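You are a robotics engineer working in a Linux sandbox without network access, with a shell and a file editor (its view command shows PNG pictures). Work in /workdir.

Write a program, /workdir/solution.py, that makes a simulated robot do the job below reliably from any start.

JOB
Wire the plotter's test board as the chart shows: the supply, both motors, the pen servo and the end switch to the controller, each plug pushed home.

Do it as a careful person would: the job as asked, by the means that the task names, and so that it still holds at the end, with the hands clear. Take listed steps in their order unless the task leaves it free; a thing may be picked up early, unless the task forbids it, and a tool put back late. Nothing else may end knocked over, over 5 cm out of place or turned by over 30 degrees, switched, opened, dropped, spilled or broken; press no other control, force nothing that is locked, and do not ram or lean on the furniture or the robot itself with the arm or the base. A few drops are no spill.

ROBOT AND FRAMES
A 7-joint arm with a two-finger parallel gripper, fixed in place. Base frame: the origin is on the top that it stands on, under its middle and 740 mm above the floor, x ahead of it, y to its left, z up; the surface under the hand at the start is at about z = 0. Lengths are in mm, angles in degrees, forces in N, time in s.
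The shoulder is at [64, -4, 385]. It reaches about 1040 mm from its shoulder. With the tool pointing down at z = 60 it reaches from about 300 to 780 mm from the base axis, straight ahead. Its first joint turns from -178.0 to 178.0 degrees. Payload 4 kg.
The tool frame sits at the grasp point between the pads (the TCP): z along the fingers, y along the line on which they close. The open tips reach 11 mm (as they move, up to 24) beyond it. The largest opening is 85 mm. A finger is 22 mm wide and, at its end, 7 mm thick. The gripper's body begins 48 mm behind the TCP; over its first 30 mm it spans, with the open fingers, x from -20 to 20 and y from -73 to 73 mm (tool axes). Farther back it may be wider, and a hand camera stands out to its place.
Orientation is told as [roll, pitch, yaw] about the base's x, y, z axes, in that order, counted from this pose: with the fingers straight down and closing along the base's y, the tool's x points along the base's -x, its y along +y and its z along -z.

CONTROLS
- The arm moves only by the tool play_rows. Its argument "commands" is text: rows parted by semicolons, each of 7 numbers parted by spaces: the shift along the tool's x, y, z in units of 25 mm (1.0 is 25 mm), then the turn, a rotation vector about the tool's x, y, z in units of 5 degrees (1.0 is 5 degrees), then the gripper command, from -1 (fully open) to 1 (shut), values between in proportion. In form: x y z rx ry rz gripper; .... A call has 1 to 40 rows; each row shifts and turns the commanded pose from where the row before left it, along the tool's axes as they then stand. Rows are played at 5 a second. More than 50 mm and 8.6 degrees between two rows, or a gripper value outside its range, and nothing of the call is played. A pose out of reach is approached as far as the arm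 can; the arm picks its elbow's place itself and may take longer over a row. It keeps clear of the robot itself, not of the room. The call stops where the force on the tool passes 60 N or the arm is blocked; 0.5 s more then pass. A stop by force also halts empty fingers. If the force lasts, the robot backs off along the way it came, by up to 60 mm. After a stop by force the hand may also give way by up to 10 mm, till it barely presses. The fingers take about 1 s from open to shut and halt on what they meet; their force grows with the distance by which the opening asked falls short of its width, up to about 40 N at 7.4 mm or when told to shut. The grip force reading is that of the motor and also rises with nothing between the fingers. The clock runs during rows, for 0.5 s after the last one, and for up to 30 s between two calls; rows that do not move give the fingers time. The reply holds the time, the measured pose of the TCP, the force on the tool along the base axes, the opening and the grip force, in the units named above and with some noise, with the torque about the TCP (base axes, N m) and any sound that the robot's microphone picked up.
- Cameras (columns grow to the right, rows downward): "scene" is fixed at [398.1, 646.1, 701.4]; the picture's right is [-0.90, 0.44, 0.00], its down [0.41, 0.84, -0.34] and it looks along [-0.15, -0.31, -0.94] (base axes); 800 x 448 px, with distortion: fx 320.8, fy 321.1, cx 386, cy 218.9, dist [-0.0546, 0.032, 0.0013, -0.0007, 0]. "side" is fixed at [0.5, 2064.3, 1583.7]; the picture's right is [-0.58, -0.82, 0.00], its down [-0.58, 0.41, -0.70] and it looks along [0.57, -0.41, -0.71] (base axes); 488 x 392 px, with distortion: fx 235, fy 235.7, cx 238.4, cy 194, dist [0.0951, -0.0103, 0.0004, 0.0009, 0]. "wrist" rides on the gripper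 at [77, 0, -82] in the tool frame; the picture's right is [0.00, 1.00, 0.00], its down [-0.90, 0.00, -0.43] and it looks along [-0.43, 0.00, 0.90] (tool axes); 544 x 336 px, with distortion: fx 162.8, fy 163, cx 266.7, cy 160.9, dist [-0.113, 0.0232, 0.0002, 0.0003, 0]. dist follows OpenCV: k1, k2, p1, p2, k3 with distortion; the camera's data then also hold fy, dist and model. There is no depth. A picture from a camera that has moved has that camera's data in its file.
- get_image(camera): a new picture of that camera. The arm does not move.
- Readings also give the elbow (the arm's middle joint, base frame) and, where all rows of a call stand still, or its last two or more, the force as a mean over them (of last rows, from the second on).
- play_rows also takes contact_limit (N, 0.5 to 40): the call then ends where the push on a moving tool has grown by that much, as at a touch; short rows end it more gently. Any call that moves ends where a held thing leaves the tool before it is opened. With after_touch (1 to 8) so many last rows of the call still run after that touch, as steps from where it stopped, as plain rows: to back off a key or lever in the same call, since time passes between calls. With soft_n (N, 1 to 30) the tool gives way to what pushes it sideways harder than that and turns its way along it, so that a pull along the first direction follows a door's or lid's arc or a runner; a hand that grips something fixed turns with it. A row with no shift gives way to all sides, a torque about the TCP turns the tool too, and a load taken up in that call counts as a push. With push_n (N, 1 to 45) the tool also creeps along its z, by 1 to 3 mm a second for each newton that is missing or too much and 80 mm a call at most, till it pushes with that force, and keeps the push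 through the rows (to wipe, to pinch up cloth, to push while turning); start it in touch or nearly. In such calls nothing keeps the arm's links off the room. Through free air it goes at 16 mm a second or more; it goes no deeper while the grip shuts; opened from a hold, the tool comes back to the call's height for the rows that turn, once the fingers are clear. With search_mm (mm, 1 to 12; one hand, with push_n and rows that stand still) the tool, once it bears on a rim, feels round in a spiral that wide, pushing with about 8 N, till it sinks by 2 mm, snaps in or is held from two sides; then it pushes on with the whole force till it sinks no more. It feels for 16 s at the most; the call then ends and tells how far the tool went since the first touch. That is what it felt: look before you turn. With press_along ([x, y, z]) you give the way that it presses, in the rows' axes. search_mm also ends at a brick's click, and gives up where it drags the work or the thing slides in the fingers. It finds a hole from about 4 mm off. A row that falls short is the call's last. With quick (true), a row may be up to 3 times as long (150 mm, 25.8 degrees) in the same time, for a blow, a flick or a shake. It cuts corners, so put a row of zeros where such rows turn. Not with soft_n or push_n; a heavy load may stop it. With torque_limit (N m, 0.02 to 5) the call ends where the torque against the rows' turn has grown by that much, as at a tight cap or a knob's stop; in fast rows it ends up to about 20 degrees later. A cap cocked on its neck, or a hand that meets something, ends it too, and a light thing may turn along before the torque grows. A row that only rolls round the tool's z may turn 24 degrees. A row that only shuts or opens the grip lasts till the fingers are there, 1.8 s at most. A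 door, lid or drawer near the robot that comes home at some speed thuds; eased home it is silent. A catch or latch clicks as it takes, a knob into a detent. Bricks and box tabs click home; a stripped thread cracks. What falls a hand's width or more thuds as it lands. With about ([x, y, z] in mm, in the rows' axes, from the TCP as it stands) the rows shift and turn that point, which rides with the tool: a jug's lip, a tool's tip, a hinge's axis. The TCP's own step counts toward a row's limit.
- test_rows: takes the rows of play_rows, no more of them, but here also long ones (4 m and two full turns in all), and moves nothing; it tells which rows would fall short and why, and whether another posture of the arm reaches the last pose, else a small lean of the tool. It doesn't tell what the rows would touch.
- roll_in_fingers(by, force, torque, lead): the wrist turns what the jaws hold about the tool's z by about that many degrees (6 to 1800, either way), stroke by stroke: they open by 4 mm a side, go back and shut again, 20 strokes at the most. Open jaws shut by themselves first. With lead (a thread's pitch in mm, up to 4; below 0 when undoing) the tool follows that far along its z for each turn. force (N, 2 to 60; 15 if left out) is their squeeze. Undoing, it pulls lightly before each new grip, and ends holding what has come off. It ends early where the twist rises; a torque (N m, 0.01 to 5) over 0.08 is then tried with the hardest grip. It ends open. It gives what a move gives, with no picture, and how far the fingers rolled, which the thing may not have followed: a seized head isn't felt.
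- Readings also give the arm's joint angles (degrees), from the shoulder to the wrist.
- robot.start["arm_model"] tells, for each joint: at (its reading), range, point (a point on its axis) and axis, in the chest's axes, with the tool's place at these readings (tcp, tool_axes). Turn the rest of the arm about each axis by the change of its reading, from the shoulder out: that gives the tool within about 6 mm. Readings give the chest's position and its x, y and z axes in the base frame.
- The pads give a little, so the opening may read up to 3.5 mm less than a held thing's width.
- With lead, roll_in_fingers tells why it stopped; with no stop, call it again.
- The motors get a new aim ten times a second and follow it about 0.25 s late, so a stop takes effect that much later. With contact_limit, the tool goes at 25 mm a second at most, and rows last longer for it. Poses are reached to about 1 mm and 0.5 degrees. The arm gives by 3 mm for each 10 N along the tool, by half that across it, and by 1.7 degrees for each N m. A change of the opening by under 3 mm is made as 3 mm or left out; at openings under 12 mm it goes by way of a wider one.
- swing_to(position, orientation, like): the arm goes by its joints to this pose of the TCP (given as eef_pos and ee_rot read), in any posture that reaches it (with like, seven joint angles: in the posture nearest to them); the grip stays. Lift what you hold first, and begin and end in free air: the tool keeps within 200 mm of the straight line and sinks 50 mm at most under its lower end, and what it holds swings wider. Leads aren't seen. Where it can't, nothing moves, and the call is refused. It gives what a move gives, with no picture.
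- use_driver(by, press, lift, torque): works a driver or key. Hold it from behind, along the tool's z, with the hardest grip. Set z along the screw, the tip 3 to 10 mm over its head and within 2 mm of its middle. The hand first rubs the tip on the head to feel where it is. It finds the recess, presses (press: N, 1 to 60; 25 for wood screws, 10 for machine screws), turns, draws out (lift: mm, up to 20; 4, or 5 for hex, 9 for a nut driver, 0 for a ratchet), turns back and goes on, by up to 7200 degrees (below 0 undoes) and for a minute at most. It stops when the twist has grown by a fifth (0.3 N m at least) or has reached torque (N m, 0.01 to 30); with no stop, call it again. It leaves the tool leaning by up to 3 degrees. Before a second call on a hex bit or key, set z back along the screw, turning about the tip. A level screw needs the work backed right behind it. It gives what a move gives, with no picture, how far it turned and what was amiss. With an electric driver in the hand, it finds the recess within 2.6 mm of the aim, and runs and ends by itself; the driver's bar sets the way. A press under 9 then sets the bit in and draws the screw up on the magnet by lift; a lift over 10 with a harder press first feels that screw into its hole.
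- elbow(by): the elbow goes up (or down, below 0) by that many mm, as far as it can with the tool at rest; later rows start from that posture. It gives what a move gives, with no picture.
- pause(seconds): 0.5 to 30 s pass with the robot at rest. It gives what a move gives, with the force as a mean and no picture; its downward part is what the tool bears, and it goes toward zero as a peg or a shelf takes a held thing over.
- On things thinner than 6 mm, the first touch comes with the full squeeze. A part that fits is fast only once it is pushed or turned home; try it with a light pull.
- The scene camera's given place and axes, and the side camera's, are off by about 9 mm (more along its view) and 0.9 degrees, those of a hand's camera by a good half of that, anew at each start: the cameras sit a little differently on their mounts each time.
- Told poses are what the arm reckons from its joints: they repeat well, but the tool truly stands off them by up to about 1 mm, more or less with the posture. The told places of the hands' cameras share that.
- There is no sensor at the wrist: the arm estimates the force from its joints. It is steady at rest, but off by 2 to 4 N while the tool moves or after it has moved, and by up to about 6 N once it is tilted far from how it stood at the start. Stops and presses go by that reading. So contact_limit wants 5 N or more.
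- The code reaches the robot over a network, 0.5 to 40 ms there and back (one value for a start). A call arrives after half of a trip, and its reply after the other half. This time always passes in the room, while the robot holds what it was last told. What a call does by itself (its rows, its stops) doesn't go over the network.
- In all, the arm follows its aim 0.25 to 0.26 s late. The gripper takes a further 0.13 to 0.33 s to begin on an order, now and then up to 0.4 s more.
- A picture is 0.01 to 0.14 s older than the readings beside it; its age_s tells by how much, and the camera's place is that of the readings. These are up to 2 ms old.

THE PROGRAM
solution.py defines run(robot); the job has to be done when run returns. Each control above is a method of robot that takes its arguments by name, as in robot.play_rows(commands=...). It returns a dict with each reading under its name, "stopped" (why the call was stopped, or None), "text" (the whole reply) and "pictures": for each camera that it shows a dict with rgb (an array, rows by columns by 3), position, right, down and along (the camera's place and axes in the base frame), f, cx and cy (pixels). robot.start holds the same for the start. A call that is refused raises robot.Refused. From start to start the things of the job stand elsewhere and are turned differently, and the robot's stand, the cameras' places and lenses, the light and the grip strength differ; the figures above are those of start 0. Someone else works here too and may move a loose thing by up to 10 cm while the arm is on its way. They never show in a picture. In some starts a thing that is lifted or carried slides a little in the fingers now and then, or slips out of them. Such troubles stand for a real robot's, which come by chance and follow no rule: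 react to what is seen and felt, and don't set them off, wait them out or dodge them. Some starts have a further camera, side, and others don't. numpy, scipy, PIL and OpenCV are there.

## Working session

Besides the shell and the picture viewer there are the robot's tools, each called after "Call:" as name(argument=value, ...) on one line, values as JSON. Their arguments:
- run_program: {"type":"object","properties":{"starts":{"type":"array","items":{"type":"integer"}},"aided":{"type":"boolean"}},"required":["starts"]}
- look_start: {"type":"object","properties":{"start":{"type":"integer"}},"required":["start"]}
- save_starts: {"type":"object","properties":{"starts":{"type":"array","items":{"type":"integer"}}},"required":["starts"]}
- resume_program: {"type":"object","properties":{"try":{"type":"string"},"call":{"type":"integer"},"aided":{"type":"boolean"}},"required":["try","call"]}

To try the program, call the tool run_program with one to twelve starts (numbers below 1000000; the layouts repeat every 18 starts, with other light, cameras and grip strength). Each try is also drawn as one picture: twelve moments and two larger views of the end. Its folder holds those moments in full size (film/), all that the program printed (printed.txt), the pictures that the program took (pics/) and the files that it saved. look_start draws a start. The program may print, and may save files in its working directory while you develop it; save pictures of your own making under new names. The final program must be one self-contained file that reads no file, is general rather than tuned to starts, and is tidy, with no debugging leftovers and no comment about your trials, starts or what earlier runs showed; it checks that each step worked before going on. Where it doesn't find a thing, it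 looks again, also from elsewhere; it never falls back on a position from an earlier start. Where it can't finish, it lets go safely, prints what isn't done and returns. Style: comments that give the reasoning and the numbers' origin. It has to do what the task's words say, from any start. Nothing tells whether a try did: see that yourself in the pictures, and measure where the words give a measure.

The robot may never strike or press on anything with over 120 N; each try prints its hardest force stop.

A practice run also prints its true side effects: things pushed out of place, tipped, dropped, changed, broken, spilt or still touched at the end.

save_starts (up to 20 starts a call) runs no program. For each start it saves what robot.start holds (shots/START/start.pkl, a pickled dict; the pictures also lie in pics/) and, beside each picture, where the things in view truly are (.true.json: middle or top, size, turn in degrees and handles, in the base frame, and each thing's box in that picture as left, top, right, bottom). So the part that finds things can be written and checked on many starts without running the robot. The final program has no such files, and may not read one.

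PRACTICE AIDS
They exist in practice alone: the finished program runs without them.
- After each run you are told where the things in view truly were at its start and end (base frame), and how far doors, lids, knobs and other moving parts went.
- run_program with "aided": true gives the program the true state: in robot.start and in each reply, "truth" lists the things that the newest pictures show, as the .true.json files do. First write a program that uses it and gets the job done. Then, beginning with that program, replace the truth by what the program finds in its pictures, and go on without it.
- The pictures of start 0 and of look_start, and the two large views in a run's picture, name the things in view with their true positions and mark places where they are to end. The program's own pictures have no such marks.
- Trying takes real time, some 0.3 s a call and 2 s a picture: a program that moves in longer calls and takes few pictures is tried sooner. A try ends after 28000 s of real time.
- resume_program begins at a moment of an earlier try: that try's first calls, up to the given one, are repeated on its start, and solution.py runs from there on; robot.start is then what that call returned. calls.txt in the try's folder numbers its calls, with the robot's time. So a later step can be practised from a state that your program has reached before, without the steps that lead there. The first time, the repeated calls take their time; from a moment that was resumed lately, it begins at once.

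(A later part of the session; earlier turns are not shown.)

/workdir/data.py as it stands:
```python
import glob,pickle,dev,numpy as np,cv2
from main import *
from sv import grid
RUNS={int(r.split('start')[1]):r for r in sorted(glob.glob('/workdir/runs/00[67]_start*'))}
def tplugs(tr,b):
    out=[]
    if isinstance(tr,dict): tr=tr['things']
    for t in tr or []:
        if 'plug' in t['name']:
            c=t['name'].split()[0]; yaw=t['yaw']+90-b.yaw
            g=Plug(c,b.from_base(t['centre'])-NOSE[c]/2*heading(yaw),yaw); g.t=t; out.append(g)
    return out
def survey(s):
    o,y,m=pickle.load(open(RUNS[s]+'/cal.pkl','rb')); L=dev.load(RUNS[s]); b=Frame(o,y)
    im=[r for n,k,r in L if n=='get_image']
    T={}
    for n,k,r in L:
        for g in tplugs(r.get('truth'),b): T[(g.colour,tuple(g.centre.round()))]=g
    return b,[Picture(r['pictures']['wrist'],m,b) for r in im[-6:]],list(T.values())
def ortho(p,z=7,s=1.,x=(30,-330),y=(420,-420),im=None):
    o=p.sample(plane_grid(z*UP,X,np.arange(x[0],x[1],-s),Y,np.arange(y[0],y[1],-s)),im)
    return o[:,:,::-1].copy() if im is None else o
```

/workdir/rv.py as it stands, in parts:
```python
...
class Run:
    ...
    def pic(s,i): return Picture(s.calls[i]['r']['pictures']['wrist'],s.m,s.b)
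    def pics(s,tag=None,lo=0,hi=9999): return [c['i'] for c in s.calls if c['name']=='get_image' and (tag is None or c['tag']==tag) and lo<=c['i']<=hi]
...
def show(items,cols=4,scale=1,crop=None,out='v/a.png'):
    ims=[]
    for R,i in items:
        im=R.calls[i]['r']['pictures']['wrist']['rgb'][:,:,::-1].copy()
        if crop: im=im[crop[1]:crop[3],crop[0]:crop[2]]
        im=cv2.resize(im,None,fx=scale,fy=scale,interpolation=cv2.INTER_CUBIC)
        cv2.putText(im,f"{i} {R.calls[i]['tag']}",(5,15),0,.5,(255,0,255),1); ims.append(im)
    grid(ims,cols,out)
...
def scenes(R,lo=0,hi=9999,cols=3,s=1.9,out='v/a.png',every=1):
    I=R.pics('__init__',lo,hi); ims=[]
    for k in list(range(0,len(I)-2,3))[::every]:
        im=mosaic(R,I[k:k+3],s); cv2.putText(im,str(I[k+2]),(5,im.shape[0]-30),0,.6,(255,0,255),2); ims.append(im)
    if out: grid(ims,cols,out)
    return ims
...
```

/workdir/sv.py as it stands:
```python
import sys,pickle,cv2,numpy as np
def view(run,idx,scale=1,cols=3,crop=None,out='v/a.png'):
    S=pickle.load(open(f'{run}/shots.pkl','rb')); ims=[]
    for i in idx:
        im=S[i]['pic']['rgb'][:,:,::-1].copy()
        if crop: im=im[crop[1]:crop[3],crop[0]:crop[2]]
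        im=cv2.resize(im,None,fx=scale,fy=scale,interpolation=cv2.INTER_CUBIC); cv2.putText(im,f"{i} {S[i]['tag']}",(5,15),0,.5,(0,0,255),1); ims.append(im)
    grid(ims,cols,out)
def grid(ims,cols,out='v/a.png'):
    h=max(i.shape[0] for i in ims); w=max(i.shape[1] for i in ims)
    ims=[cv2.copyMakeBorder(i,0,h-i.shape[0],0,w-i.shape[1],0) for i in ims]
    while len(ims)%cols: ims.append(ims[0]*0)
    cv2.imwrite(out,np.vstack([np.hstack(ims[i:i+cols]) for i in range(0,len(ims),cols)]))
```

Call:
run_program(starts=[0,5,8,9,10,12,13,14,15,17,1,6], aided=true)

```text
start 0: the program ran to its end; ended at 816 s after 460 calls; force stops 0; side effects: none; picture: runs/017_start0/film.png
truly, at the start (base frame, mm): black lead middle [464.0, 360.0, 3.0]; black plug middle [449.0, 253.0, 7.0], turned 157.0 degrees; black plug middle [394.0, 278.0, 7.0], turned 156.0 degrees; red lead middle [759.0, 460.0, 2.0]; red plug middle [768.0, 353.0, 7.0], turned 168.0 degrees; red plug middle [709.0, 365.0, 7.0], turned 168.0 degrees; blue lead middle [313.0, 353.0, 3.0]; blue plug middle [280.0, 250.0, 7.0], turned 146.0 degrees; blue plug middle [230.0, 284.0, 7.0], turned 146.0 degrees; orange lead middle [740.0, 331.0, 3.0]; orange plug middle [714.0, 226.0, 7.0], turned 150.0 degrees; orange plug middle [662.0, 256.0, 7.0], turned 150.0 degrees; green lead middle [526.0, 379.0, 4.0]; green plug middle [549.0, 274.0, 7.0], turned 177.0 degrees; green plug middle [491.0, 278.0, 7.0], turned 177.0 degrees
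truly, at the end (base frame, mm): black lead middle [675.0, 281.0, 20.0]; black plug middle [770.0, 192.0, 42.0], turned -180.0 degrees; black plug middle [580.0, 192.0, 42.0], turned -180.0 degrees; red lead middle [603.0, 289.0, 18.0]; red plug middle [665.0, 192.0, 42.0], turned -180.0 degrees; red plug middle [540.0, 192.0, 42.0], turned 180.0 degrees; blue lead middle [422.0, 287.0, 20.0]; blue plug middle [500.0, 192.0, 42.0], turned -180.0 degrees; blue plug middle [345.0, 192.0, 41.0], turned 180.0 degrees; orange lead middle [367.0, 282.0, 20.0]; orange plug middle [460.0, 192.0, 42.0], turned -180.0 degrees; orange plug middle [275.0, 192.0, 42.0], turned 180.0 degrees; green lead middle [313.0, 276.0, 21.0]; green plug middle [420.0, 192.0, 42.0], turned -180.0 degrees; green plug middle [205.0, 192.0, 41.0], turned 180.0 degrees; wiring chart middle [505.0, -66.0, 133.0], turned -170.0 degrees
All ten plugs are home.
real 1198

start 5: the program ran to its end; ended at 780 s after 449 calls; force stops 0; side effects: none; picture: runs/017_start5/film.png
truly, at the start (base frame, mm): black lead middle [534.0, 5.0, 3.0]; black plug middle [470.0, -83.0, 7.0], turned 131.0 degrees; black plug middle [434.0, -36.0, 7.0], turned 128.0 degrees; red lead middle [797.0, -231.0, 4.0]; red plug middle [785.0, -337.0, 7.0], turned 160.0 degrees; red plug middle [730.0, -316.0, 7.0], turned 156.0 degrees; blue lead middle [488.0, 132.0, 3.0]; blue plug middle [417.0, 51.0, 7.0], turned 123.0 degrees; blue plug middle [385.0, 101.0, 7.0], turned 123.0 degrees; orange lead middle [711.0, -236.0, 3.0]; orange plug middle [628.0, -303.0, 7.0], turned 112.0 degrees; orange plug middle [603.0, -249.0, 7.0], turned 112.0 degrees; green lead middle [537.0, -29.0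, 4.0]; green plug middle [549.0, -135.0, 7.0], turned 167.0 degrees; green plug middle [489.0, -126.0, 7.0], turned 169.0 degrees; wiring chart middle [225.0, -342.0, 133.0], turned 145.0 degrees
truly, at the end (base frame, mm): black lead middle [677.0, -278.0, 22.0]; black plug middle [680.0, -409.0, 42.0], turned 135.0 degrees; black plug middle [546.0, -274.0, 42.0], turned 135.0 degrees; red lead middle [631.0, -221.0, 22.0]; red plug middle [606.0, -334.0, 42.0], turned 135.0 degrees; red plug middle [518.0, -246.0, 42.0], turned 135.0 degrees; blue lead middle [501.0, -96.0, 22.0]; blue plug middle [490.0, -217.0, 43.0], turned 135.0 degrees; blue plug middle [380.0, -108.0, 42.0], turned 135.0 degrees; orange lead middle [459.0, -60.0, 21.0]; orange plug middle [461.0, -189.0, 42.0], turned 135.0 degrees; orange plug middle [330.0, -59.0, 42.0], turned 135.0 degrees; green lead middle [415.0, -27.0, 20.0]; green plug middle [433.0, -161.0, 43.0], turned 135.0 degrees; green plug middle [281.0, -9.0, 42.0], turned 135.0 degrees; wiring chart middle [225.0, -342.0, 133.0], turned 145.0 degrees
All ten plugs are home.
real 1187

start 8: the program ran to its end; ended at 707 s after 419 calls; force stops 0; side effects: none; picture: runs/017_start8/film.png
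truly, at the start (base frame, mm): black lead middle [299.0, 375.0, 3.0]; black plug middle [375.0, 305.0, 7.0], turned -153.0 degrees; black plug middle [327.0, 264.0, 7.0], turned -156.0 degrees; red lead middle [728.0, 403.0, 3.0]; red plug middle [776.0, 300.0, 7.0], turned -164.0 degrees; red plug middle [725.0, 304.0, 7.0], turned -163.0 degrees; blue lead middle [262.0, 378.0, 5.0]; blue plug middle [268.0, 272.0, 7.0], turned 166.0 degrees; blue plug middle [213.0, 282.0, 7.0], turned 167.0 degrees; orange lead middle [639.0, 340.0, 3.0]; orange plug middle [664.0, 237.0, 7.0], turned 180.0 degrees; orange plug middle [603.0, 237.0, 7.0], turned 175.0 degrees; green lead middle [559.0, 341.0, 3.0]; green plug middle [566.0, 233.0, 7.0], turned 167.0 degrees; green plug middle [508.0, 246.0, 7.0], turned 167.0 degrees; wiring chart middle [463.0, -50.0, 133.0], turned -179.0 degrees
truly, at the end (base frame, mm): black lead middle [675.0, 281.0, 21.0]; black plug middle [770.0, 192.0, 42.0], turned -180.0 degrees; black plug middle [580.0, 192.0, 42.0], turned -180.0 degrees; red lead middle [602.0, 291.0, 21.0]; red plug middle [665.0, 192.0, 41.0], turned -180.0 degrees; red plug middle [540.0, 192.0, 42.0], turned 180.0 degrees; blue lead middle [421.0, 286.0, 20.0]; blue plug middle [500.0, 192.0, 42.0], turned -180.0 degrees; blue plug middle [345.0, 192.0, 42.0], turned 180.0 degrees; orange lead middle [368.0, 284.0, 21.0]; orange plug middle [460.0, 192.0, 42.0], turned -180.0 degrees; orange plug middle [275.0, 193.0, 41.0], turned 179.0 degrees; green lead middle [312.0, 276.0, 20.0]; green plug middle [420.0, 192.0, 42.0], turned -180.0 degrees; green plug middle [205.0, 192.0, 42.0], turned -180.0 degrees; wiring chart middle [463.0, -50.0, 133.0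], turned -179.0 degrees
All ten plugs are home.
real 1048

start 9: the program ran to its end; ended at 727 s after 426 calls; force stops 0; side effects: none; picture: runs/017_start9/film.png
truly, at the start (base frame, mm): black lead middle [500.0, 171.0, 3.0]; black plug middle [500.0, 63.0, 7.0], turned 163.0 degrees; black plug middle [442.0, 79.0, 7.0], turned 164.0 degrees; red lead middle [760.0, -60.0, 3.0]; red plug middle [760.0, -168.0, 7.0], turned 164.0 degrees; red plug middle [703.0, -151.0, 7.0], turned 164.0 degrees; blue lead middle [487.0, 243.0, 3.0]; blue plug middle [435.0, 148.0, 7.0], turned 134.0 degrees; blue plug middle [392.0, 191.0, 7.0], turned 135.0 degrees; orange lead middle [667.0, -98.0, 3.0]; orange plug middle [625.0, -197.0, 7.0], turned 141.0 degrees; orange plug middle [579.0, -160.0, 7.0], turned 141.0 degrees; green lead middle [539.0, 11.0, 3.0]; green plug middle [480.0, -79.0, 7.0], turned 130.0 degrees; green plug middle [441.0, -33.0, 7.0], turned 130.0 degrees
truly, at the end (base frame, mm): black lead middle [642.0, -172.0, 22.0]; black plug middle [645.0, -303.0, 42.0], turned 135.0 degrees; black plug middle [510.0, -168.0, 42.0], turned 135.0 degrees; red lead middle [596.0, -115.0, 22.0]; red plug middle [571.0, -228.0, 42.0], turned 135.0 degrees; red plug middle [482.0, -140.0, 42.0], turned 135.0 degrees; blue lead middle [465.0, 11.0, 19.0]; blue plug middle [454.0, -111.0, 42.0], turned 135.0 degrees; blue plug middle [344.0, -2.0, 42.0], turned 135.0 degrees; orange lead middle [425.0, 46.0, 20.0]; orange plug middle [426.0, -83.0, 42.0], turned 135.0 degrees; orange plug middle [295.0, 48.0, 42.0], turned 135.0 degrees; green lead middle [380.0, 80.0, 20.0]; green plug middle [397.0, -55.0, 42.0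], turned 135.0 degrees; green plug middle [245.0, 97.0, 42.0], turned 135.0 degrees; wiring chart middle [321.0, -351.0, 133.0], turned 142.0 degrees
All ten plugs are home.
real 1137

start 10: the program ran to its end; ended at 794 s after 474 calls; force stops 0; side effects: none; picture: runs/017_start10/film.png
truly, at the start (base frame, mm): black lead middle [534.0, -364.0, 3.0]; black plug middle [431.0, -395.0, 7.0], turned 90.0 degrees; black plug middle [430.0, -335.0, 7.0], turned 90.0 degrees; red lead middle [446.0, -581.0, 3.0]; red plug middle [379.0, -665.0, 7.0], turned 125.0 degrees; red plug middle [344.0, -616.0, 7.0], turned 125.0 degrees; blue lead middle [517.0, -144.0, 3.0]; blue plug middle [422.0, -195.0, 7.0], turned 102.0 degrees; blue plug middle [410.0, -136.0, 7.0], turned 102.0 degrees; orange lead middle [489.0, -476.0, 3.0]; orange plug middle [404.0, -543.0, 7.0], turned 112.0 degrees; orange plug middle [382.0, -488.0, 7.0], turned 112.0 degrees; green lead middle [459.0, -366.0, 9.0]; green plug middle [362.0, -410.0, 7.0], turned 96.0 degrees; green plug middle [355.0, -351.0, 7.0], turned 96.0 degrees
truly, at the end (base frame, mm): black lead middle [381.0, -576.0, 22.0]; black plug middle [291.0, -670.0, 42.0], turned 90.0 degrees; black plug middle [291.0, -480.0, 42.0], turned 90.0 degrees; red lead middle [390.0, -503.0, 23.0]; red plug middle [292.0, -565.0, 42.0], turned 90.0 degrees; red plug middle [292.0, -440.0, 42.0], turned 90.0 degrees; blue lead middle [386.0, -321.0, 20.0]; blue plug middle [292.0, -400.0, 43.0], turned 90.0 degrees; blue plug middle [292.0, -245.0, 42.0], turned 90.0 degrees; orange lead middle [383.0, -268.0, 21.0]; orange plug middle [292.0, -360.0, 42.0], turned 90.0 degrees; orange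 plug middle [292.0, -175.0, 41.0], turned 90.0 degrees; green lead middle [375.0, -211.0, 21.0]; green plug middle [292.0, -320.0, 42.0], turned 90.0 degrees; green plug middle [292.0, -105.0, 42.0], turned 90.0 degrees; wiring chart middle [37.0, -451.0, 133.0], turned 79.0 degrees
All ten plugs are home.
real 1123

start 12: the program ran to its end; ended at 753 s after 425 calls; force stops 0; side effects: none; picture: runs/017_start12/film.png
truly, at the start (base frame, mm): black lead middle [628.0, -72.0, 3.0]; black plug middle [542.0, -120.0, 7.0], turned 102.0 degrees; black plug middle [524.0, -102.0, 7.0], turned 115.0 degrees; red lead middle [826.0, -316.0, 3.0]; red plug middle [761.0, -402.0, 7.0], turned 127.0 degrees; red plug middle [725.0, -354.0, 7.0], turned 127.0 degrees; blue lead middle [392.0, 72.0, 3.0]; blue plug middle [346.0, -26.0, 7.0], turned 139.0 degrees; blue plug middle [301.0, 13.0, 7.0], turned 139.0 degrees; orange lead middle [672.0, -286.0, 3.0]; orange plug middle [620.0, -380.0, 7.0], turned 135.0 degrees; orange plug middle [578.0, -337.0, 7.0], turned 135.0 degrees; green lead middle [613.0, -182.0, 3.0]; green plug middle [537.0, -259.0, 7.0], turned 118.0 degrees; green plug middle [509.0, -206.0, 7.0], turned 122.0 degrees
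truly, at the end (base frame, mm): black lead middle [642.0, -314.0, 22.0]; black plug middle [645.0, -444.0, 42.0], turned 135.0 degrees; black plug middle [510.0, -310.0, 42.0], turned 135.0 degrees; red lead middle [596.0, -256.0, 22.0]; red plug middle [571.0, -370.0, 42.0], turned 135.0 degrees; red plug middle [482.0, -281.0, 42.0], turned 135.0 degrees; blue lead middle [465.0, -131.0, 20.0]; blue plug middle [454.0, -253.0, 42.0], turned 135.0 degrees; blue plug middle [345.0, -144.0, 42.0], turned 135.0 degrees; orange lead middle [424.0, -95.0, 21.0]; orange plug middle [426.0, -225.0, 42.0], turned 135.0 degrees; orange plug middle [295.0, -94.0, 42.0], turned 135.0 degrees; green lead middle [381.0, -61.0, 20.0]; green plug middle [397.0, -196.0, 42.0], turned 135.0 degrees; green plug middle [245.0, -44.0, 42.0], turned 135.0 degrees; wiring chart middle [209.0, -367.0, 133.0], turned 129.0 degrees
All ten plugs are home.
real 1114

start 13: the program ran to its end; ended at 796 s after 472 calls; force stops 0; side effects: none; picture: runs/017_start13/film.png
truly, at the start (base frame, mm): black lead middle [457.0, 107.0, 4.0]; black plug middle [434.0, 9.0, 7.0], turned 147.0 degrees; black plug middle [382.0, 23.0, 7.0], turned 151.0 degrees; red lead middle [763.0, -134.0, 3.0]; red plug middle [714.0, -230.0, 7.0], turned 137.0 degrees; red plug middle [670.0, -189.0, 7.0], turned 137.0 degrees; blue lead middle [423.0, 104.0, 4.0]; blue plug middle [327.0, 60.0, 7.0], turned 99.0 degrees; blue plug middle [315.0, 118.0, 7.0], turned 100.0 degrees; orange lead middle [641.0, -34.0, 5.0]; orange plug middle [625.0, -140.0, 7.0], turned 156.0 degrees; orange plug middle [570.0, -116.0, 7.0], turned 153.0 degrees; green lead middle [604.0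, -1.0, 3.0]; green plug middle [524.0, -74.0, 7.0], turned 117.0 degrees; green plug middle [499.0, -19.0, 7.0], turned 115.0 degrees
truly, at the end (base frame, mm): black lead middle [641.0, -172.0, 21.0]; black plug middle [645.0, -303.0, 42.0], turned 135.0 degrees; black plug middle [510.0, -168.0, 42.0], turned 135.0 degrees; red lead middle [597.0, -115.0, 23.0]; red plug middle [571.0, -228.0, 42.0], turned 135.0 degrees; red plug middle [482.0, -140.0, 42.0], turned 135.0 degrees; blue lead middle [465.0, 11.0, 22.0]; blue plug middle [454.0, -112.0, 42.0], turned 135.0 degrees; blue plug middle [344.0, -2.0, 42.0], turned 135.0 degrees; orange lead middle [425.0, 47.0, 20.0]; orange plug middle [426.0, -83.0, 41.0], turned 135.0 degrees; orange plug middle [295.0, 48.0, 41.0], turned 134.0 degrees; green lead middle [381.0, 80.0, 20.0]; green plug middle [397.0, -55.0, 42.0], turned 135.0 degrees; green plug middle [245.0, 97.0, 42.0], turned 135.0 degrees; wiring chart middle [347.0, -375.0, 133.0], turned 130.0 degrees
All ten plugs are home.
real 1162

start 14: the program ran to its end; ended at 757 s after 431 calls; force stops 0; side effects: none; picture: runs/017_start14/film.png
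truly, at the start (base frame, mm): black lead middle [549.0, -83.0, 3.0]; black plug middle [489.0, -172.0, 7.0], turned 131.0 degrees; black plug middle [450.0, -126.0, 7.0], turned 131.0 degrees; red lead middle [759.0, -285.0, 3.0]; red plug middle [742.0, -392.0, 7.0], turned 155.0 degrees; red plug middle [688.0, -366.0, 7.0], turned 155.0 degrees; blue lead middle [569.0, 90.0, 2.0]; blue plug middle [513.0, -3.0, 7.0], turned 132.0 degrees; blue plug middle [472.0, 42.0, 7.0], turned 132.0 degrees; orange lead middle [697.0, -158.0, 3.0]; orange plug middle [694.0, -266.0, 7.0], turned 163.0 degrees; orange plug middle [637.0, -248.0, 7.0], turned 163.0 degrees; green lead middle [589.0, -38.0, 4.0]; green plug middle [577.0, -142.0, 7.0], turned 156.0 degrees; green plug middle [523.0, -125.0, 7.0], turned 156.0 degrees; wiring chart middle [240.0, -363.0, 133.0], turned 128.0 degrees
truly, at the end (base frame, mm): black lead middle [677.0, -278.0, 23.0]; black plug middle [680.0, -409.0, 42.0], turned 135.0 degrees; black plug middle [546.0, -274.0, 42.0], turned 135.0 degrees; red lead middle [631.0, -221.0, 22.0]; red plug middle [606.0, -334.0, 42.0], turned 135.0 degrees; red plug middle [518.0, -246.0, 42.0], turned 135.0 degrees; blue lead middle [501.0, -95.0, 22.0]; blue plug middle [489.0, -218.0, 42.0], turned 135.0 degrees; blue plug middle [380.0, -108.0, 42.0], turned 135.0 degrees; orange lead middle [460.0, -60.0, 21.0]; orange plug middle [461.0, -189.0, 43.0], turned 135.0 degrees; orange plug middle [330.0, -59.0, 42.0], turned 135.0 degrees; green lead middle [416.0, -27.0, 20.0]; green plug middle [433.0, -161.0, 43.0], turned 135.0 degrees; green plug middle [281.0, -9.0, 42.0], turned 135.0 degrees; wiring chart middle [240.0, -363.0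, 133.0], turned 128.0 degrees
All ten plugs are home.
real 1081

start 15: the program ran to its end; ended at 750 s after 446 calls; force stops 0; side effects: none; picture: runs/017_start15/film.png
truly, at the start (base frame, mm): black lead middle [437.0, -310.0, 3.0]; black plug middle [347.0, -336.0, 7.0], turned 110.0 degrees; black plug middle [327.0, -280.0, 7.0], turned 110.0 degrees; red lead middle [557.0, -706.0, 2.0]; red plug middle [474.0, -776.0, 7.0], turned 114.0 degrees; red plug middle [450.0, -721.0, 7.0], turned 114.0 degrees; blue lead middle [581.0, -233.0, -1.0]; blue plug middle [487.0, -285.0, 7.0], turned 102.0 degrees; blue plug middle [474.0, -226.0, 7.0], turned 102.0 degrees; orange lead middle [461.0, -668.0, 3.0]; orange plug middle [354.0, -695.0, 7.0], turned 83.0 degrees; orange plug middle [362.0, -636.0, 7.0], turned 83.0 degrees; green lead middle [470.0, -462.0, 3.0]; green plug middle [391.0, -535.0, 7.0], turned 116.0 degrees; green plug middle [364.0, -482.0, 7.0], turned 116.0 degrees
truly, at the end (base frame, mm): black lead middle [380.0, -686.0, 23.0]; black plug middle [291.0, -770.0, 42.0], turned 90.0 degrees; black plug middle [291.0, -580.0, 42.0], turned 90.0 degrees; red lead middle [390.0, -602.0, 22.0]; red plug middle [292.0, -665.0, 42.0], turned 90.0 degrees; red plug middle [292.0, -540.0, 42.0], turned 90.0 degrees; blue lead middle [387.0, -421.0, 22.0]; blue plug middle [292.0, -500.0, 42.0], turned 90.0 degrees; blue plug middle [292.0, -345.0, 42.0], turned 90.0 degrees; orange lead middle [382.0, -363.0, 20.0]; orange plug middle [292.0, -460.0, 42.0], turned 90.0 degrees; orange plug middle [292.0, -275.0, 42.0], turned 90.0 degrees; green lead middle [376.0, -313.0, 19.0]; green plug middle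 [292.0, -420.0, 42.0], turned 90.0 degrees; green plug middle [292.0, -205.0, 41.0], turned 90.0 degrees; wiring chart middle [9.0, -476.0, 133.0], turned 93.0 degrees
All ten plugs are home.
real 1104

start 17: the program ran to its end; ended at 848 s after 485 calls; force stops 0; side effects: none; picture: runs/017_start17/film.png
truly, at the start (base frame, mm): black lead middle [571.0, -1.0, 3.0]; black plug middle [504.0, -86.0, 7.0], turned 126.0 degrees; black plug middle [469.0, -37.0, 7.0], turned 126.0 degrees; red lead middle [790.0, -196.0, 3.0]; red plug middle [799.0, -303.0, 7.0], turned 169.0 degrees; red plug middle [740.0, -291.0, 7.0], turned 169.0 degrees; blue lead middle [504.0, 114.0, 3.0]; blue plug middle [453.0, 19.0, 7.0], turned 135.0 degrees; blue plug middle [410.0, 61.0, 7.0], turned 135.0 degrees; orange lead middle [659.0, -19.0, 3.0]; orange plug middle [660.0, -127.0, 7.0], turned 164.0 degrees; orange plug middle [602.0, -111.0, 7.0], turned 164.0 degrees; green lead middle [613.0, -92.0, 3.0]; green plug middle [559.0, -172.0, 7.0], turned 139.0 degrees; green plug middle [514.0, -132.0, 7.0], turned 139.0 degrees; wiring chart middle [275.0, -364.0, 133.0], turned 132.0 degrees
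truly, at the end (base frame, mm): black lead middle [676.0, -278.0, 23.0]; black plug middle [680.0, -409.0, 42.0], turned 135.0 degrees; black plug middle [546.0, -274.0, 42.0], turned 136.0 degrees; red lead middle [631.0, -221.0, 22.0]; red plug middle [606.0, -334.0, 42.0], turned 135.0 degrees; red plug middle [517.0, -246.0, 42.0], turned 135.0 degrees; blue lead middle [501.0, -96.0, 21.0]; blue plug middle [490.0, -218.0, 43.0], turned 135.0 degrees; blue plug middle [380.0, -108.0, 42.0], turned 135.0 degrees; orange lead middle [459.0, -61.0, 19.0]; orange plug middle [461.0, -189.0, 43.0], turned 136.0 degrees; orange plug middle [331.0, -59.0, 42.0], turned 134.0 degrees; green lead middle [416.0, -34.0, 21.0]; green plug middle [433.0, -161.0, 42.0], turned 135.0 degrees; green plug middle [281.0, -9.0, 42.0], turned 135.0 degrees; wiring chart middle [275.0, -364.0, 133.0], turned 132.0 degrees
All ten plugs are home.
real 1299

start 1: the program ran to its end; ended at 1876 s after 1098 calls; force stops 0; side effects: none; picture: runs/017_start1/film.png
truly, at the start (base frame, mm): black lead middle [400.0, 105.0, 3.0]; black plug middle [382.0, -2.0, 7.0], turned 154.0 degrees; black plug middle [328.0, 24.0, 7.0], turned 154.0 degrees; red lead middle [776.0, -313.0, 3.0]; red plug middle [689.0, -377.0, 7.0], turned 110.0 degrees; red plug middle [669.0, -320.0, 7.0], turned 110.0 degrees; blue lead middle [351.0, 179.0, 3.0]; blue plug middle [274.0, 104.0, 7.0], turned 118.0 degrees; blue plug middle [246.0, 157.0, 7.0], turned 118.0 degrees; orange lead middle [552.0, -66.0, 3.0]; orange plug middle [555.0, -174.0, 7.0], turned 165.0 degrees; orange plug middle [497.0, -159.0, 7.0], turned 165.0 degrees; green lead middle [488.0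, -9.0, 3.0]; green plug middle [455.0, -111.0, 7.0], turned 146.0 degrees; green plug middle [405.0, -78.0, 7.0], turned 146.0 degrees; wiring chart middle [282.0, -373.0, 133.0], turned 139.0 degrees
truly, at the end (base frame, mm): black lead middle [606.0, -208.0, 22.0]; black plug middle [609.0, -338.0, 42.0], turned 135.0 degrees; black plug middle [475.0, -204.0, 42.0], turned 135.0 degrees; red lead middle [561.0, -150.0, 22.0]; red plug middle [535.0, -263.0, 42.0], turned 135.0 degrees; red plug middle [447.0, -175.0, 42.0], turned 135.0 degrees; blue lead middle [426.0, -17.0, 29.0]; blue plug middle [419.0, -146.0, 42.0], turned 136.0 degrees; blue plug middle [311.0, -37.0, 41.0], turned 133.0 degrees; orange lead middle [391.0, 4.0, 36.0]; orange plug middle [390.0, -118.0, 42.0], turned 135.0 degrees; orange plug middle [260.0, 13.0, 43.0], turned 135.0 degrees; green lead middle [422.0, 39.0, 5.0]; green plug middle [374.0, -5.0, 8.0], turned 66.0 degrees; green plug middle [377.0, -33.0, 9.0], turned -133.0 degrees; wiring chart middle [282.0, -373.0, 133.0], turned 139.0 degrees
Not done: no plug is home in controller STOP, end switch.
real 2535

start 6: the program ran to its end; ended at 776 s after 466 calls; force stops 0; side effects: none; picture: runs/017_start6/film.png
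truly, at the start (base frame, mm): black lead middle [380.0, 438.0, 3.0]; black plug middle [436.0, 346.0, 7.0], turned -165.0 degrees; black plug middle [379.0, 330.0, 7.0], turned -165.0 degrees; red lead middle [802.0, 455.0, 3.0]; red plug middle [820.0, 349.0, 7.0], turned 173.0 degrees; red plug middle [760.0, 356.0, 7.0], turned 173.0 degrees; blue lead middle [229.0, 456.0, 3.0]; blue plug middle [286.0, 364.0, 7.0], turned -164.0 degrees; blue plug middle [229.0, 348.0, 7.0], turned -164.0 degrees; orange lead middle [651.0, 486.0, 3.0]; orange plug middle [668.0, 380.0, 7.0], turned 173.0 degrees; orange plug middle [608.0, 387.0, 7.0], turned 173.0 degrees; green lead middle [557.0, 472.0, 3.0]; green plug middle [517.0, 372.0, 7.0], turned 142.0 degrees; green plug middle [470.0, 409.0, 7.0], turned 142.0 degrees
truly, at the end (base frame, mm): black lead middle [676.0, 382.0, 20.0]; black plug middle [770.0, 292.0, 41.0], turned -179.0 degrees; black plug middle [580.0, 292.0, 42.0], turned 180.0 degrees; red lead middle [603.0, 390.0, 21.0]; red plug middle [665.0, 292.0, 42.0], turned -180.0 degrees; red plug middle [540.0, 292.0, 42.0], turned 180.0 degrees; blue lead middle [422.0, 386.0, 20.0]; blue plug middle [500.0, 292.0, 42.0], turned -180.0 degrees; blue plug middle [345.0, 292.0, 42.0], turned 180.0 degrees; orange lead middle [368.0, 383.0, 22.0]; orange plug middle [460.0, 292.0, 42.0], turned -180.0 degrees; orange plug middle [275.0, 292.0, 42.0], turned 180.0 degrees; green lead middle [313.0, 376.0, 20.0]; green plug middle [420.0, 292.0, 42.0], turned -180.0 degrees; green plug middle [205.0, 292.0, 42.0], turned 180.0 degrees; wiring chart middle [376.0, 47.0, 133.0], turned 175.0 degrees
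All ten plugs are home.
real 1184
```

```bash
cd /workdir && mkdir -p old/src_017 && cp src/* old/src_017/ && cp main.py old/main_017.py && python3 summ.py 017 && python3 -c "
from rv import *
scenes(Run('017_start1'),0,620,cols=3)"
```

```text
017_start0 L0 813s BPv KPv G(0,-8,0)~.+ G.+ RP(0,28,0)~v OH(0,-4,0).+ O.+ BH.+ B.r+@281 RH.+ R.r+@352 KH(0,4,0).+ K.r+@424 seat10 x-1.6..1.0 s8.0 
017_start1 L1 1870s BP(0,-7,0)v KPv GH(0,-20,0).+ G~.+ O(0,-16,0).+ O.+ B(0,-4,0).+ B.+ R.+ R.+ KH.+ K.r+@377 seat10 x-1.4..0.6 s3.1 <search (green)>@436 G[UNPLUG]{pop None}{pop None}?1v@436 seat8 x-0.4..0.6 s8.9 G(0,-20,0).+ G~[side]v@503 G[side]v@542 G~[FAIL]v@581 G[UNPLUG]{pop None}?1v@608 seat8 x-0.6..0.6 s8.8 GHh(0,-20,0).r....[FAIL]v@645 GH(0,-20,0).+ G.+ seat10 x-1.2..0.0 s3.4 <search (green)>@844 G[UNPLUG]{pop None}{pop None}?1v@844 seat8 x-0.8..1.2 s8.7 GP(0,-7,0)~[empty]@880 <free_hand >@910 GP~[side]{thud stopped in row 6: the hel}[BLOCKED]@897 GP~[empty]@916 GP(-180,0,0)[side]v@941 GH(0,-20,0)~[empty]@964 GP(20,0,0)~[empty]@989 <search (green)>@1024 GPhh(20,0,0)~[empty]@1024 <search (green)>@1061 GPh(-200,42,0)~[empty]@1061 GP~[empty]@1081 NONE@1096 
017_start5 L5 777s BPv GPv KPv GH(0,-12,0).+ G.r+@153 OH.+ O.+ B.+ B.+ R(-20,16,0).+ R(0,-12,0)~.+ KH.+ K.r+@410 seat10 x-0.4..0.2 s8.1 
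017_start6 L6 772s BPv KPv GH.+ G.+ O.+ O.+ BH.+ B.r+@249 R(-20,16,0).+ R(20,-14,0)~v R.r+@334 KH(0,4,0).r..r+@365 K.r+@429 seat10 x-0.8..1.4 s7.8 
017_start8 L8 704s BPv KPv GH(0,-8,0).+ G.+ O.r+@150 O.+ BH.+ B.r+@249 R(-20,4,0).+ R(0,-8,0).r+@311 KH(0,4,0).+ K.r+@382 seat10 x-1.2..1.0 s8.1 
017_start9 L9 724s BPv KPv GH(0,-12,0)~.+ G.+ OH(0,-8,0).+ O.+ BH.+ B.r+@257 R.+ R.+ KH.+ K.r+@389 seat10 x-1.4..0.6 s7.8 
017_start10 L10 790s BPv GH(0,-4,0).+ G.+ KPv O.+ O.+ BH.+ B.r+@261 R[FAIL]v@292 R.r.+@319 R.+ KH.+ K.r+@437 seat10 x-1.6..0.8 s7.5 
017_start12 L12 750s BPv GH(0,-20,0).+ G.+ OH(0,-4,0).+ O.+ KP~v BH.+ B.r+@254 R(0,16,0).+ R(0,-8,0).+ KH.+ K.r+@386 seat10 x-1.2..1.0 s8.0 
017_start13 L13 793s BPv KPv GH(0,-12,0)~.+ G.+ O(0,-8,0).r+@151 O.r.+@182 BH.+ B.+ R[FAIL]v@296 R.r.+@323 R.+ KH.+ K.r+@435 seat10 x-0.2..1.8 s7.3 
017_start14 L14 753s GPv KPv GH(0,-12,0)~.+ G.r+@122 OH.+ O.r+@192 BH.+ B.+ R(0,-12,0)~.+ R(0,-8,0).+ KH.+ K.r+@390 seat10 x-0.8..0.6 s7.9 
017_start15 L15 747s KPv GH.r+@53 G.+ OH.+ O.+ BH.+ B.+ R(0,0,20)v R.r+@280 R(0,-28,0)v R.r+@339 KH(0,4,0).+ K.r+@410 seat10 x-1.6..1.2 s7.8 
017_start17 L17 844s BPv KPv OP~v GH(0,-12,0).+ G.+ OH.+ O.r+@219 BH.r.r+@251 B.r+@312 R(20,-8,0).+ R(0,-12,0).+ KH.+ K.r+@447 seat10 x-1.0..1.0 s8.3 
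```

View /workdir/v/a.png

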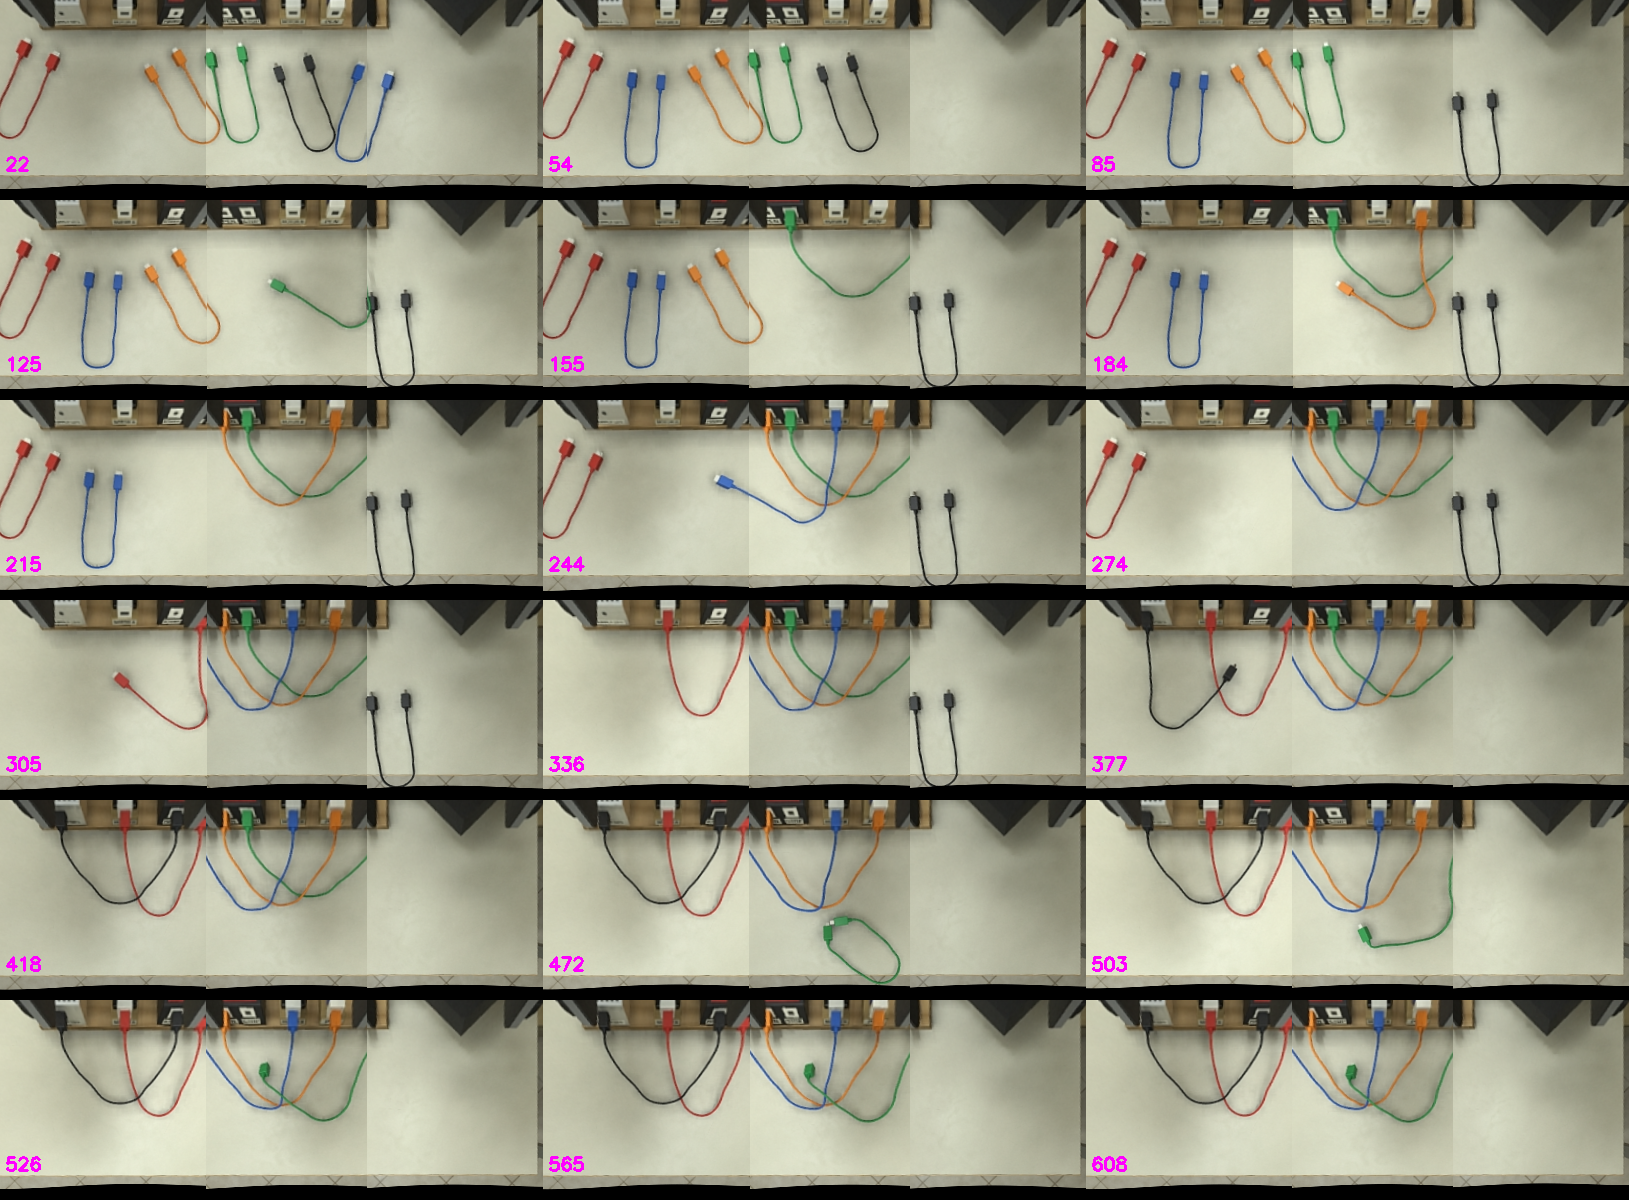

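```bash
cd /workdir && grep -n "fit_raised\|seated" runs/017_start1/trace.txt | sed -n 11,23p && python3 -c "
from rv import *
R=Run('017_start1'); I=R.pics('seated_plugs',400,420)+R.pics('fit_raised',400,420); I=sorted(I)[-4:]; print(I,[R.pic(i).place.round() for i in I]); J=R.pics('__init__',410,430)[:3]
R2=Run('017_start12'); K=sorted(R2.pics('seated_plugs')+R2.pics('fit_raised',415))[-4:]
show([(R,I[-1]),(R,J[0]),(R2,K[-1]),(R,J[-1])],cols=2,scale=1.5)"
```

```text
141:[406 689s] fit_raised <black -13.8,269.7 yaw0 z42.3 p0.0 s0.92 m0.78> shift (-0.8,-0.3,0.0)
142:[406 689s] fit_raised <red -13.2,164.6 yaw0 z42.3 p0.0 s0.88 m0.80> shift (-0.2,-0.4,0.0)
143:[408 691s] fit_raised <black -14.0,79.9 yaw0 z42.3 p0.0 s0.92 m0.74> shift (-1.0,-0.1,0.0)
144:[408 691s] fit_raised <red -12.6,40.0 yaw0 z42.3 p0.0 s0.89 m0.80> shift (0.4,0.0,0.0)
145:[408 691s] fit_raised <blue -13.0,-0.9 yaw0 z42.3 p0.0 s0.91 m0.80> shift (0.0,-0.9,0.0)
146:[410 693s] fit_raised <orange -13.0,-40.3 yaw0 z42.3 p0.0 s0.90 m0.76> shift (0.0,-0.3,0.0)
147:[410 693s] fit_raised <green -12.4,-79.9 yaw0 z42.3 p0.0 s0.90 m0.82> shift (0.6,0.1,0.0)
148:[410 693s] fit_raised <blue -12.6,-154.7 yaw0 z42.3 p0.0 s0.87 m0.79> shift (0.4,0.3,0.0)
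149:[412 695s] fit_raised <orange -12.6,-224.9 yaw0 z42.3 p0.0 s0.93 m0.73> shift (0.4,0.1,0.0)
150:[412 695s] fit_raised <green -14.4,-294.9 yaw0 z42.3 p0.0 s0.31 m0.44> shift (-1.4,0.1,0.0)
151:[412 695s] seated_plugs ((-0.8,9.2),(-0.2,8.8),(-1.0,9.2),(0.4,8.9),(0.0,9.1),(0.0,9.0),(0.6,9.0),(0.4,8.7),(0.4,9.3),(-1.4,3.1))
164:[460 790s] fit_raised <orange -12.8,-224.8 yaw0 z42.3 p0.0 s0.93 m0.73> shift (0.2,0.2,0.0)
165:[462 792s] fit_raised <orange -12.8,-40.2 yaw0 z42.3 p0.0 s0.90 m0.76> shift (0.2,-0.2,0.0)
[406, 408, 410, 412] [array([-92., 208., 235.]), array([-93.,  59., 236.]), array([-92., -91., 236.]), array([-137., -209.,  236.])]
```

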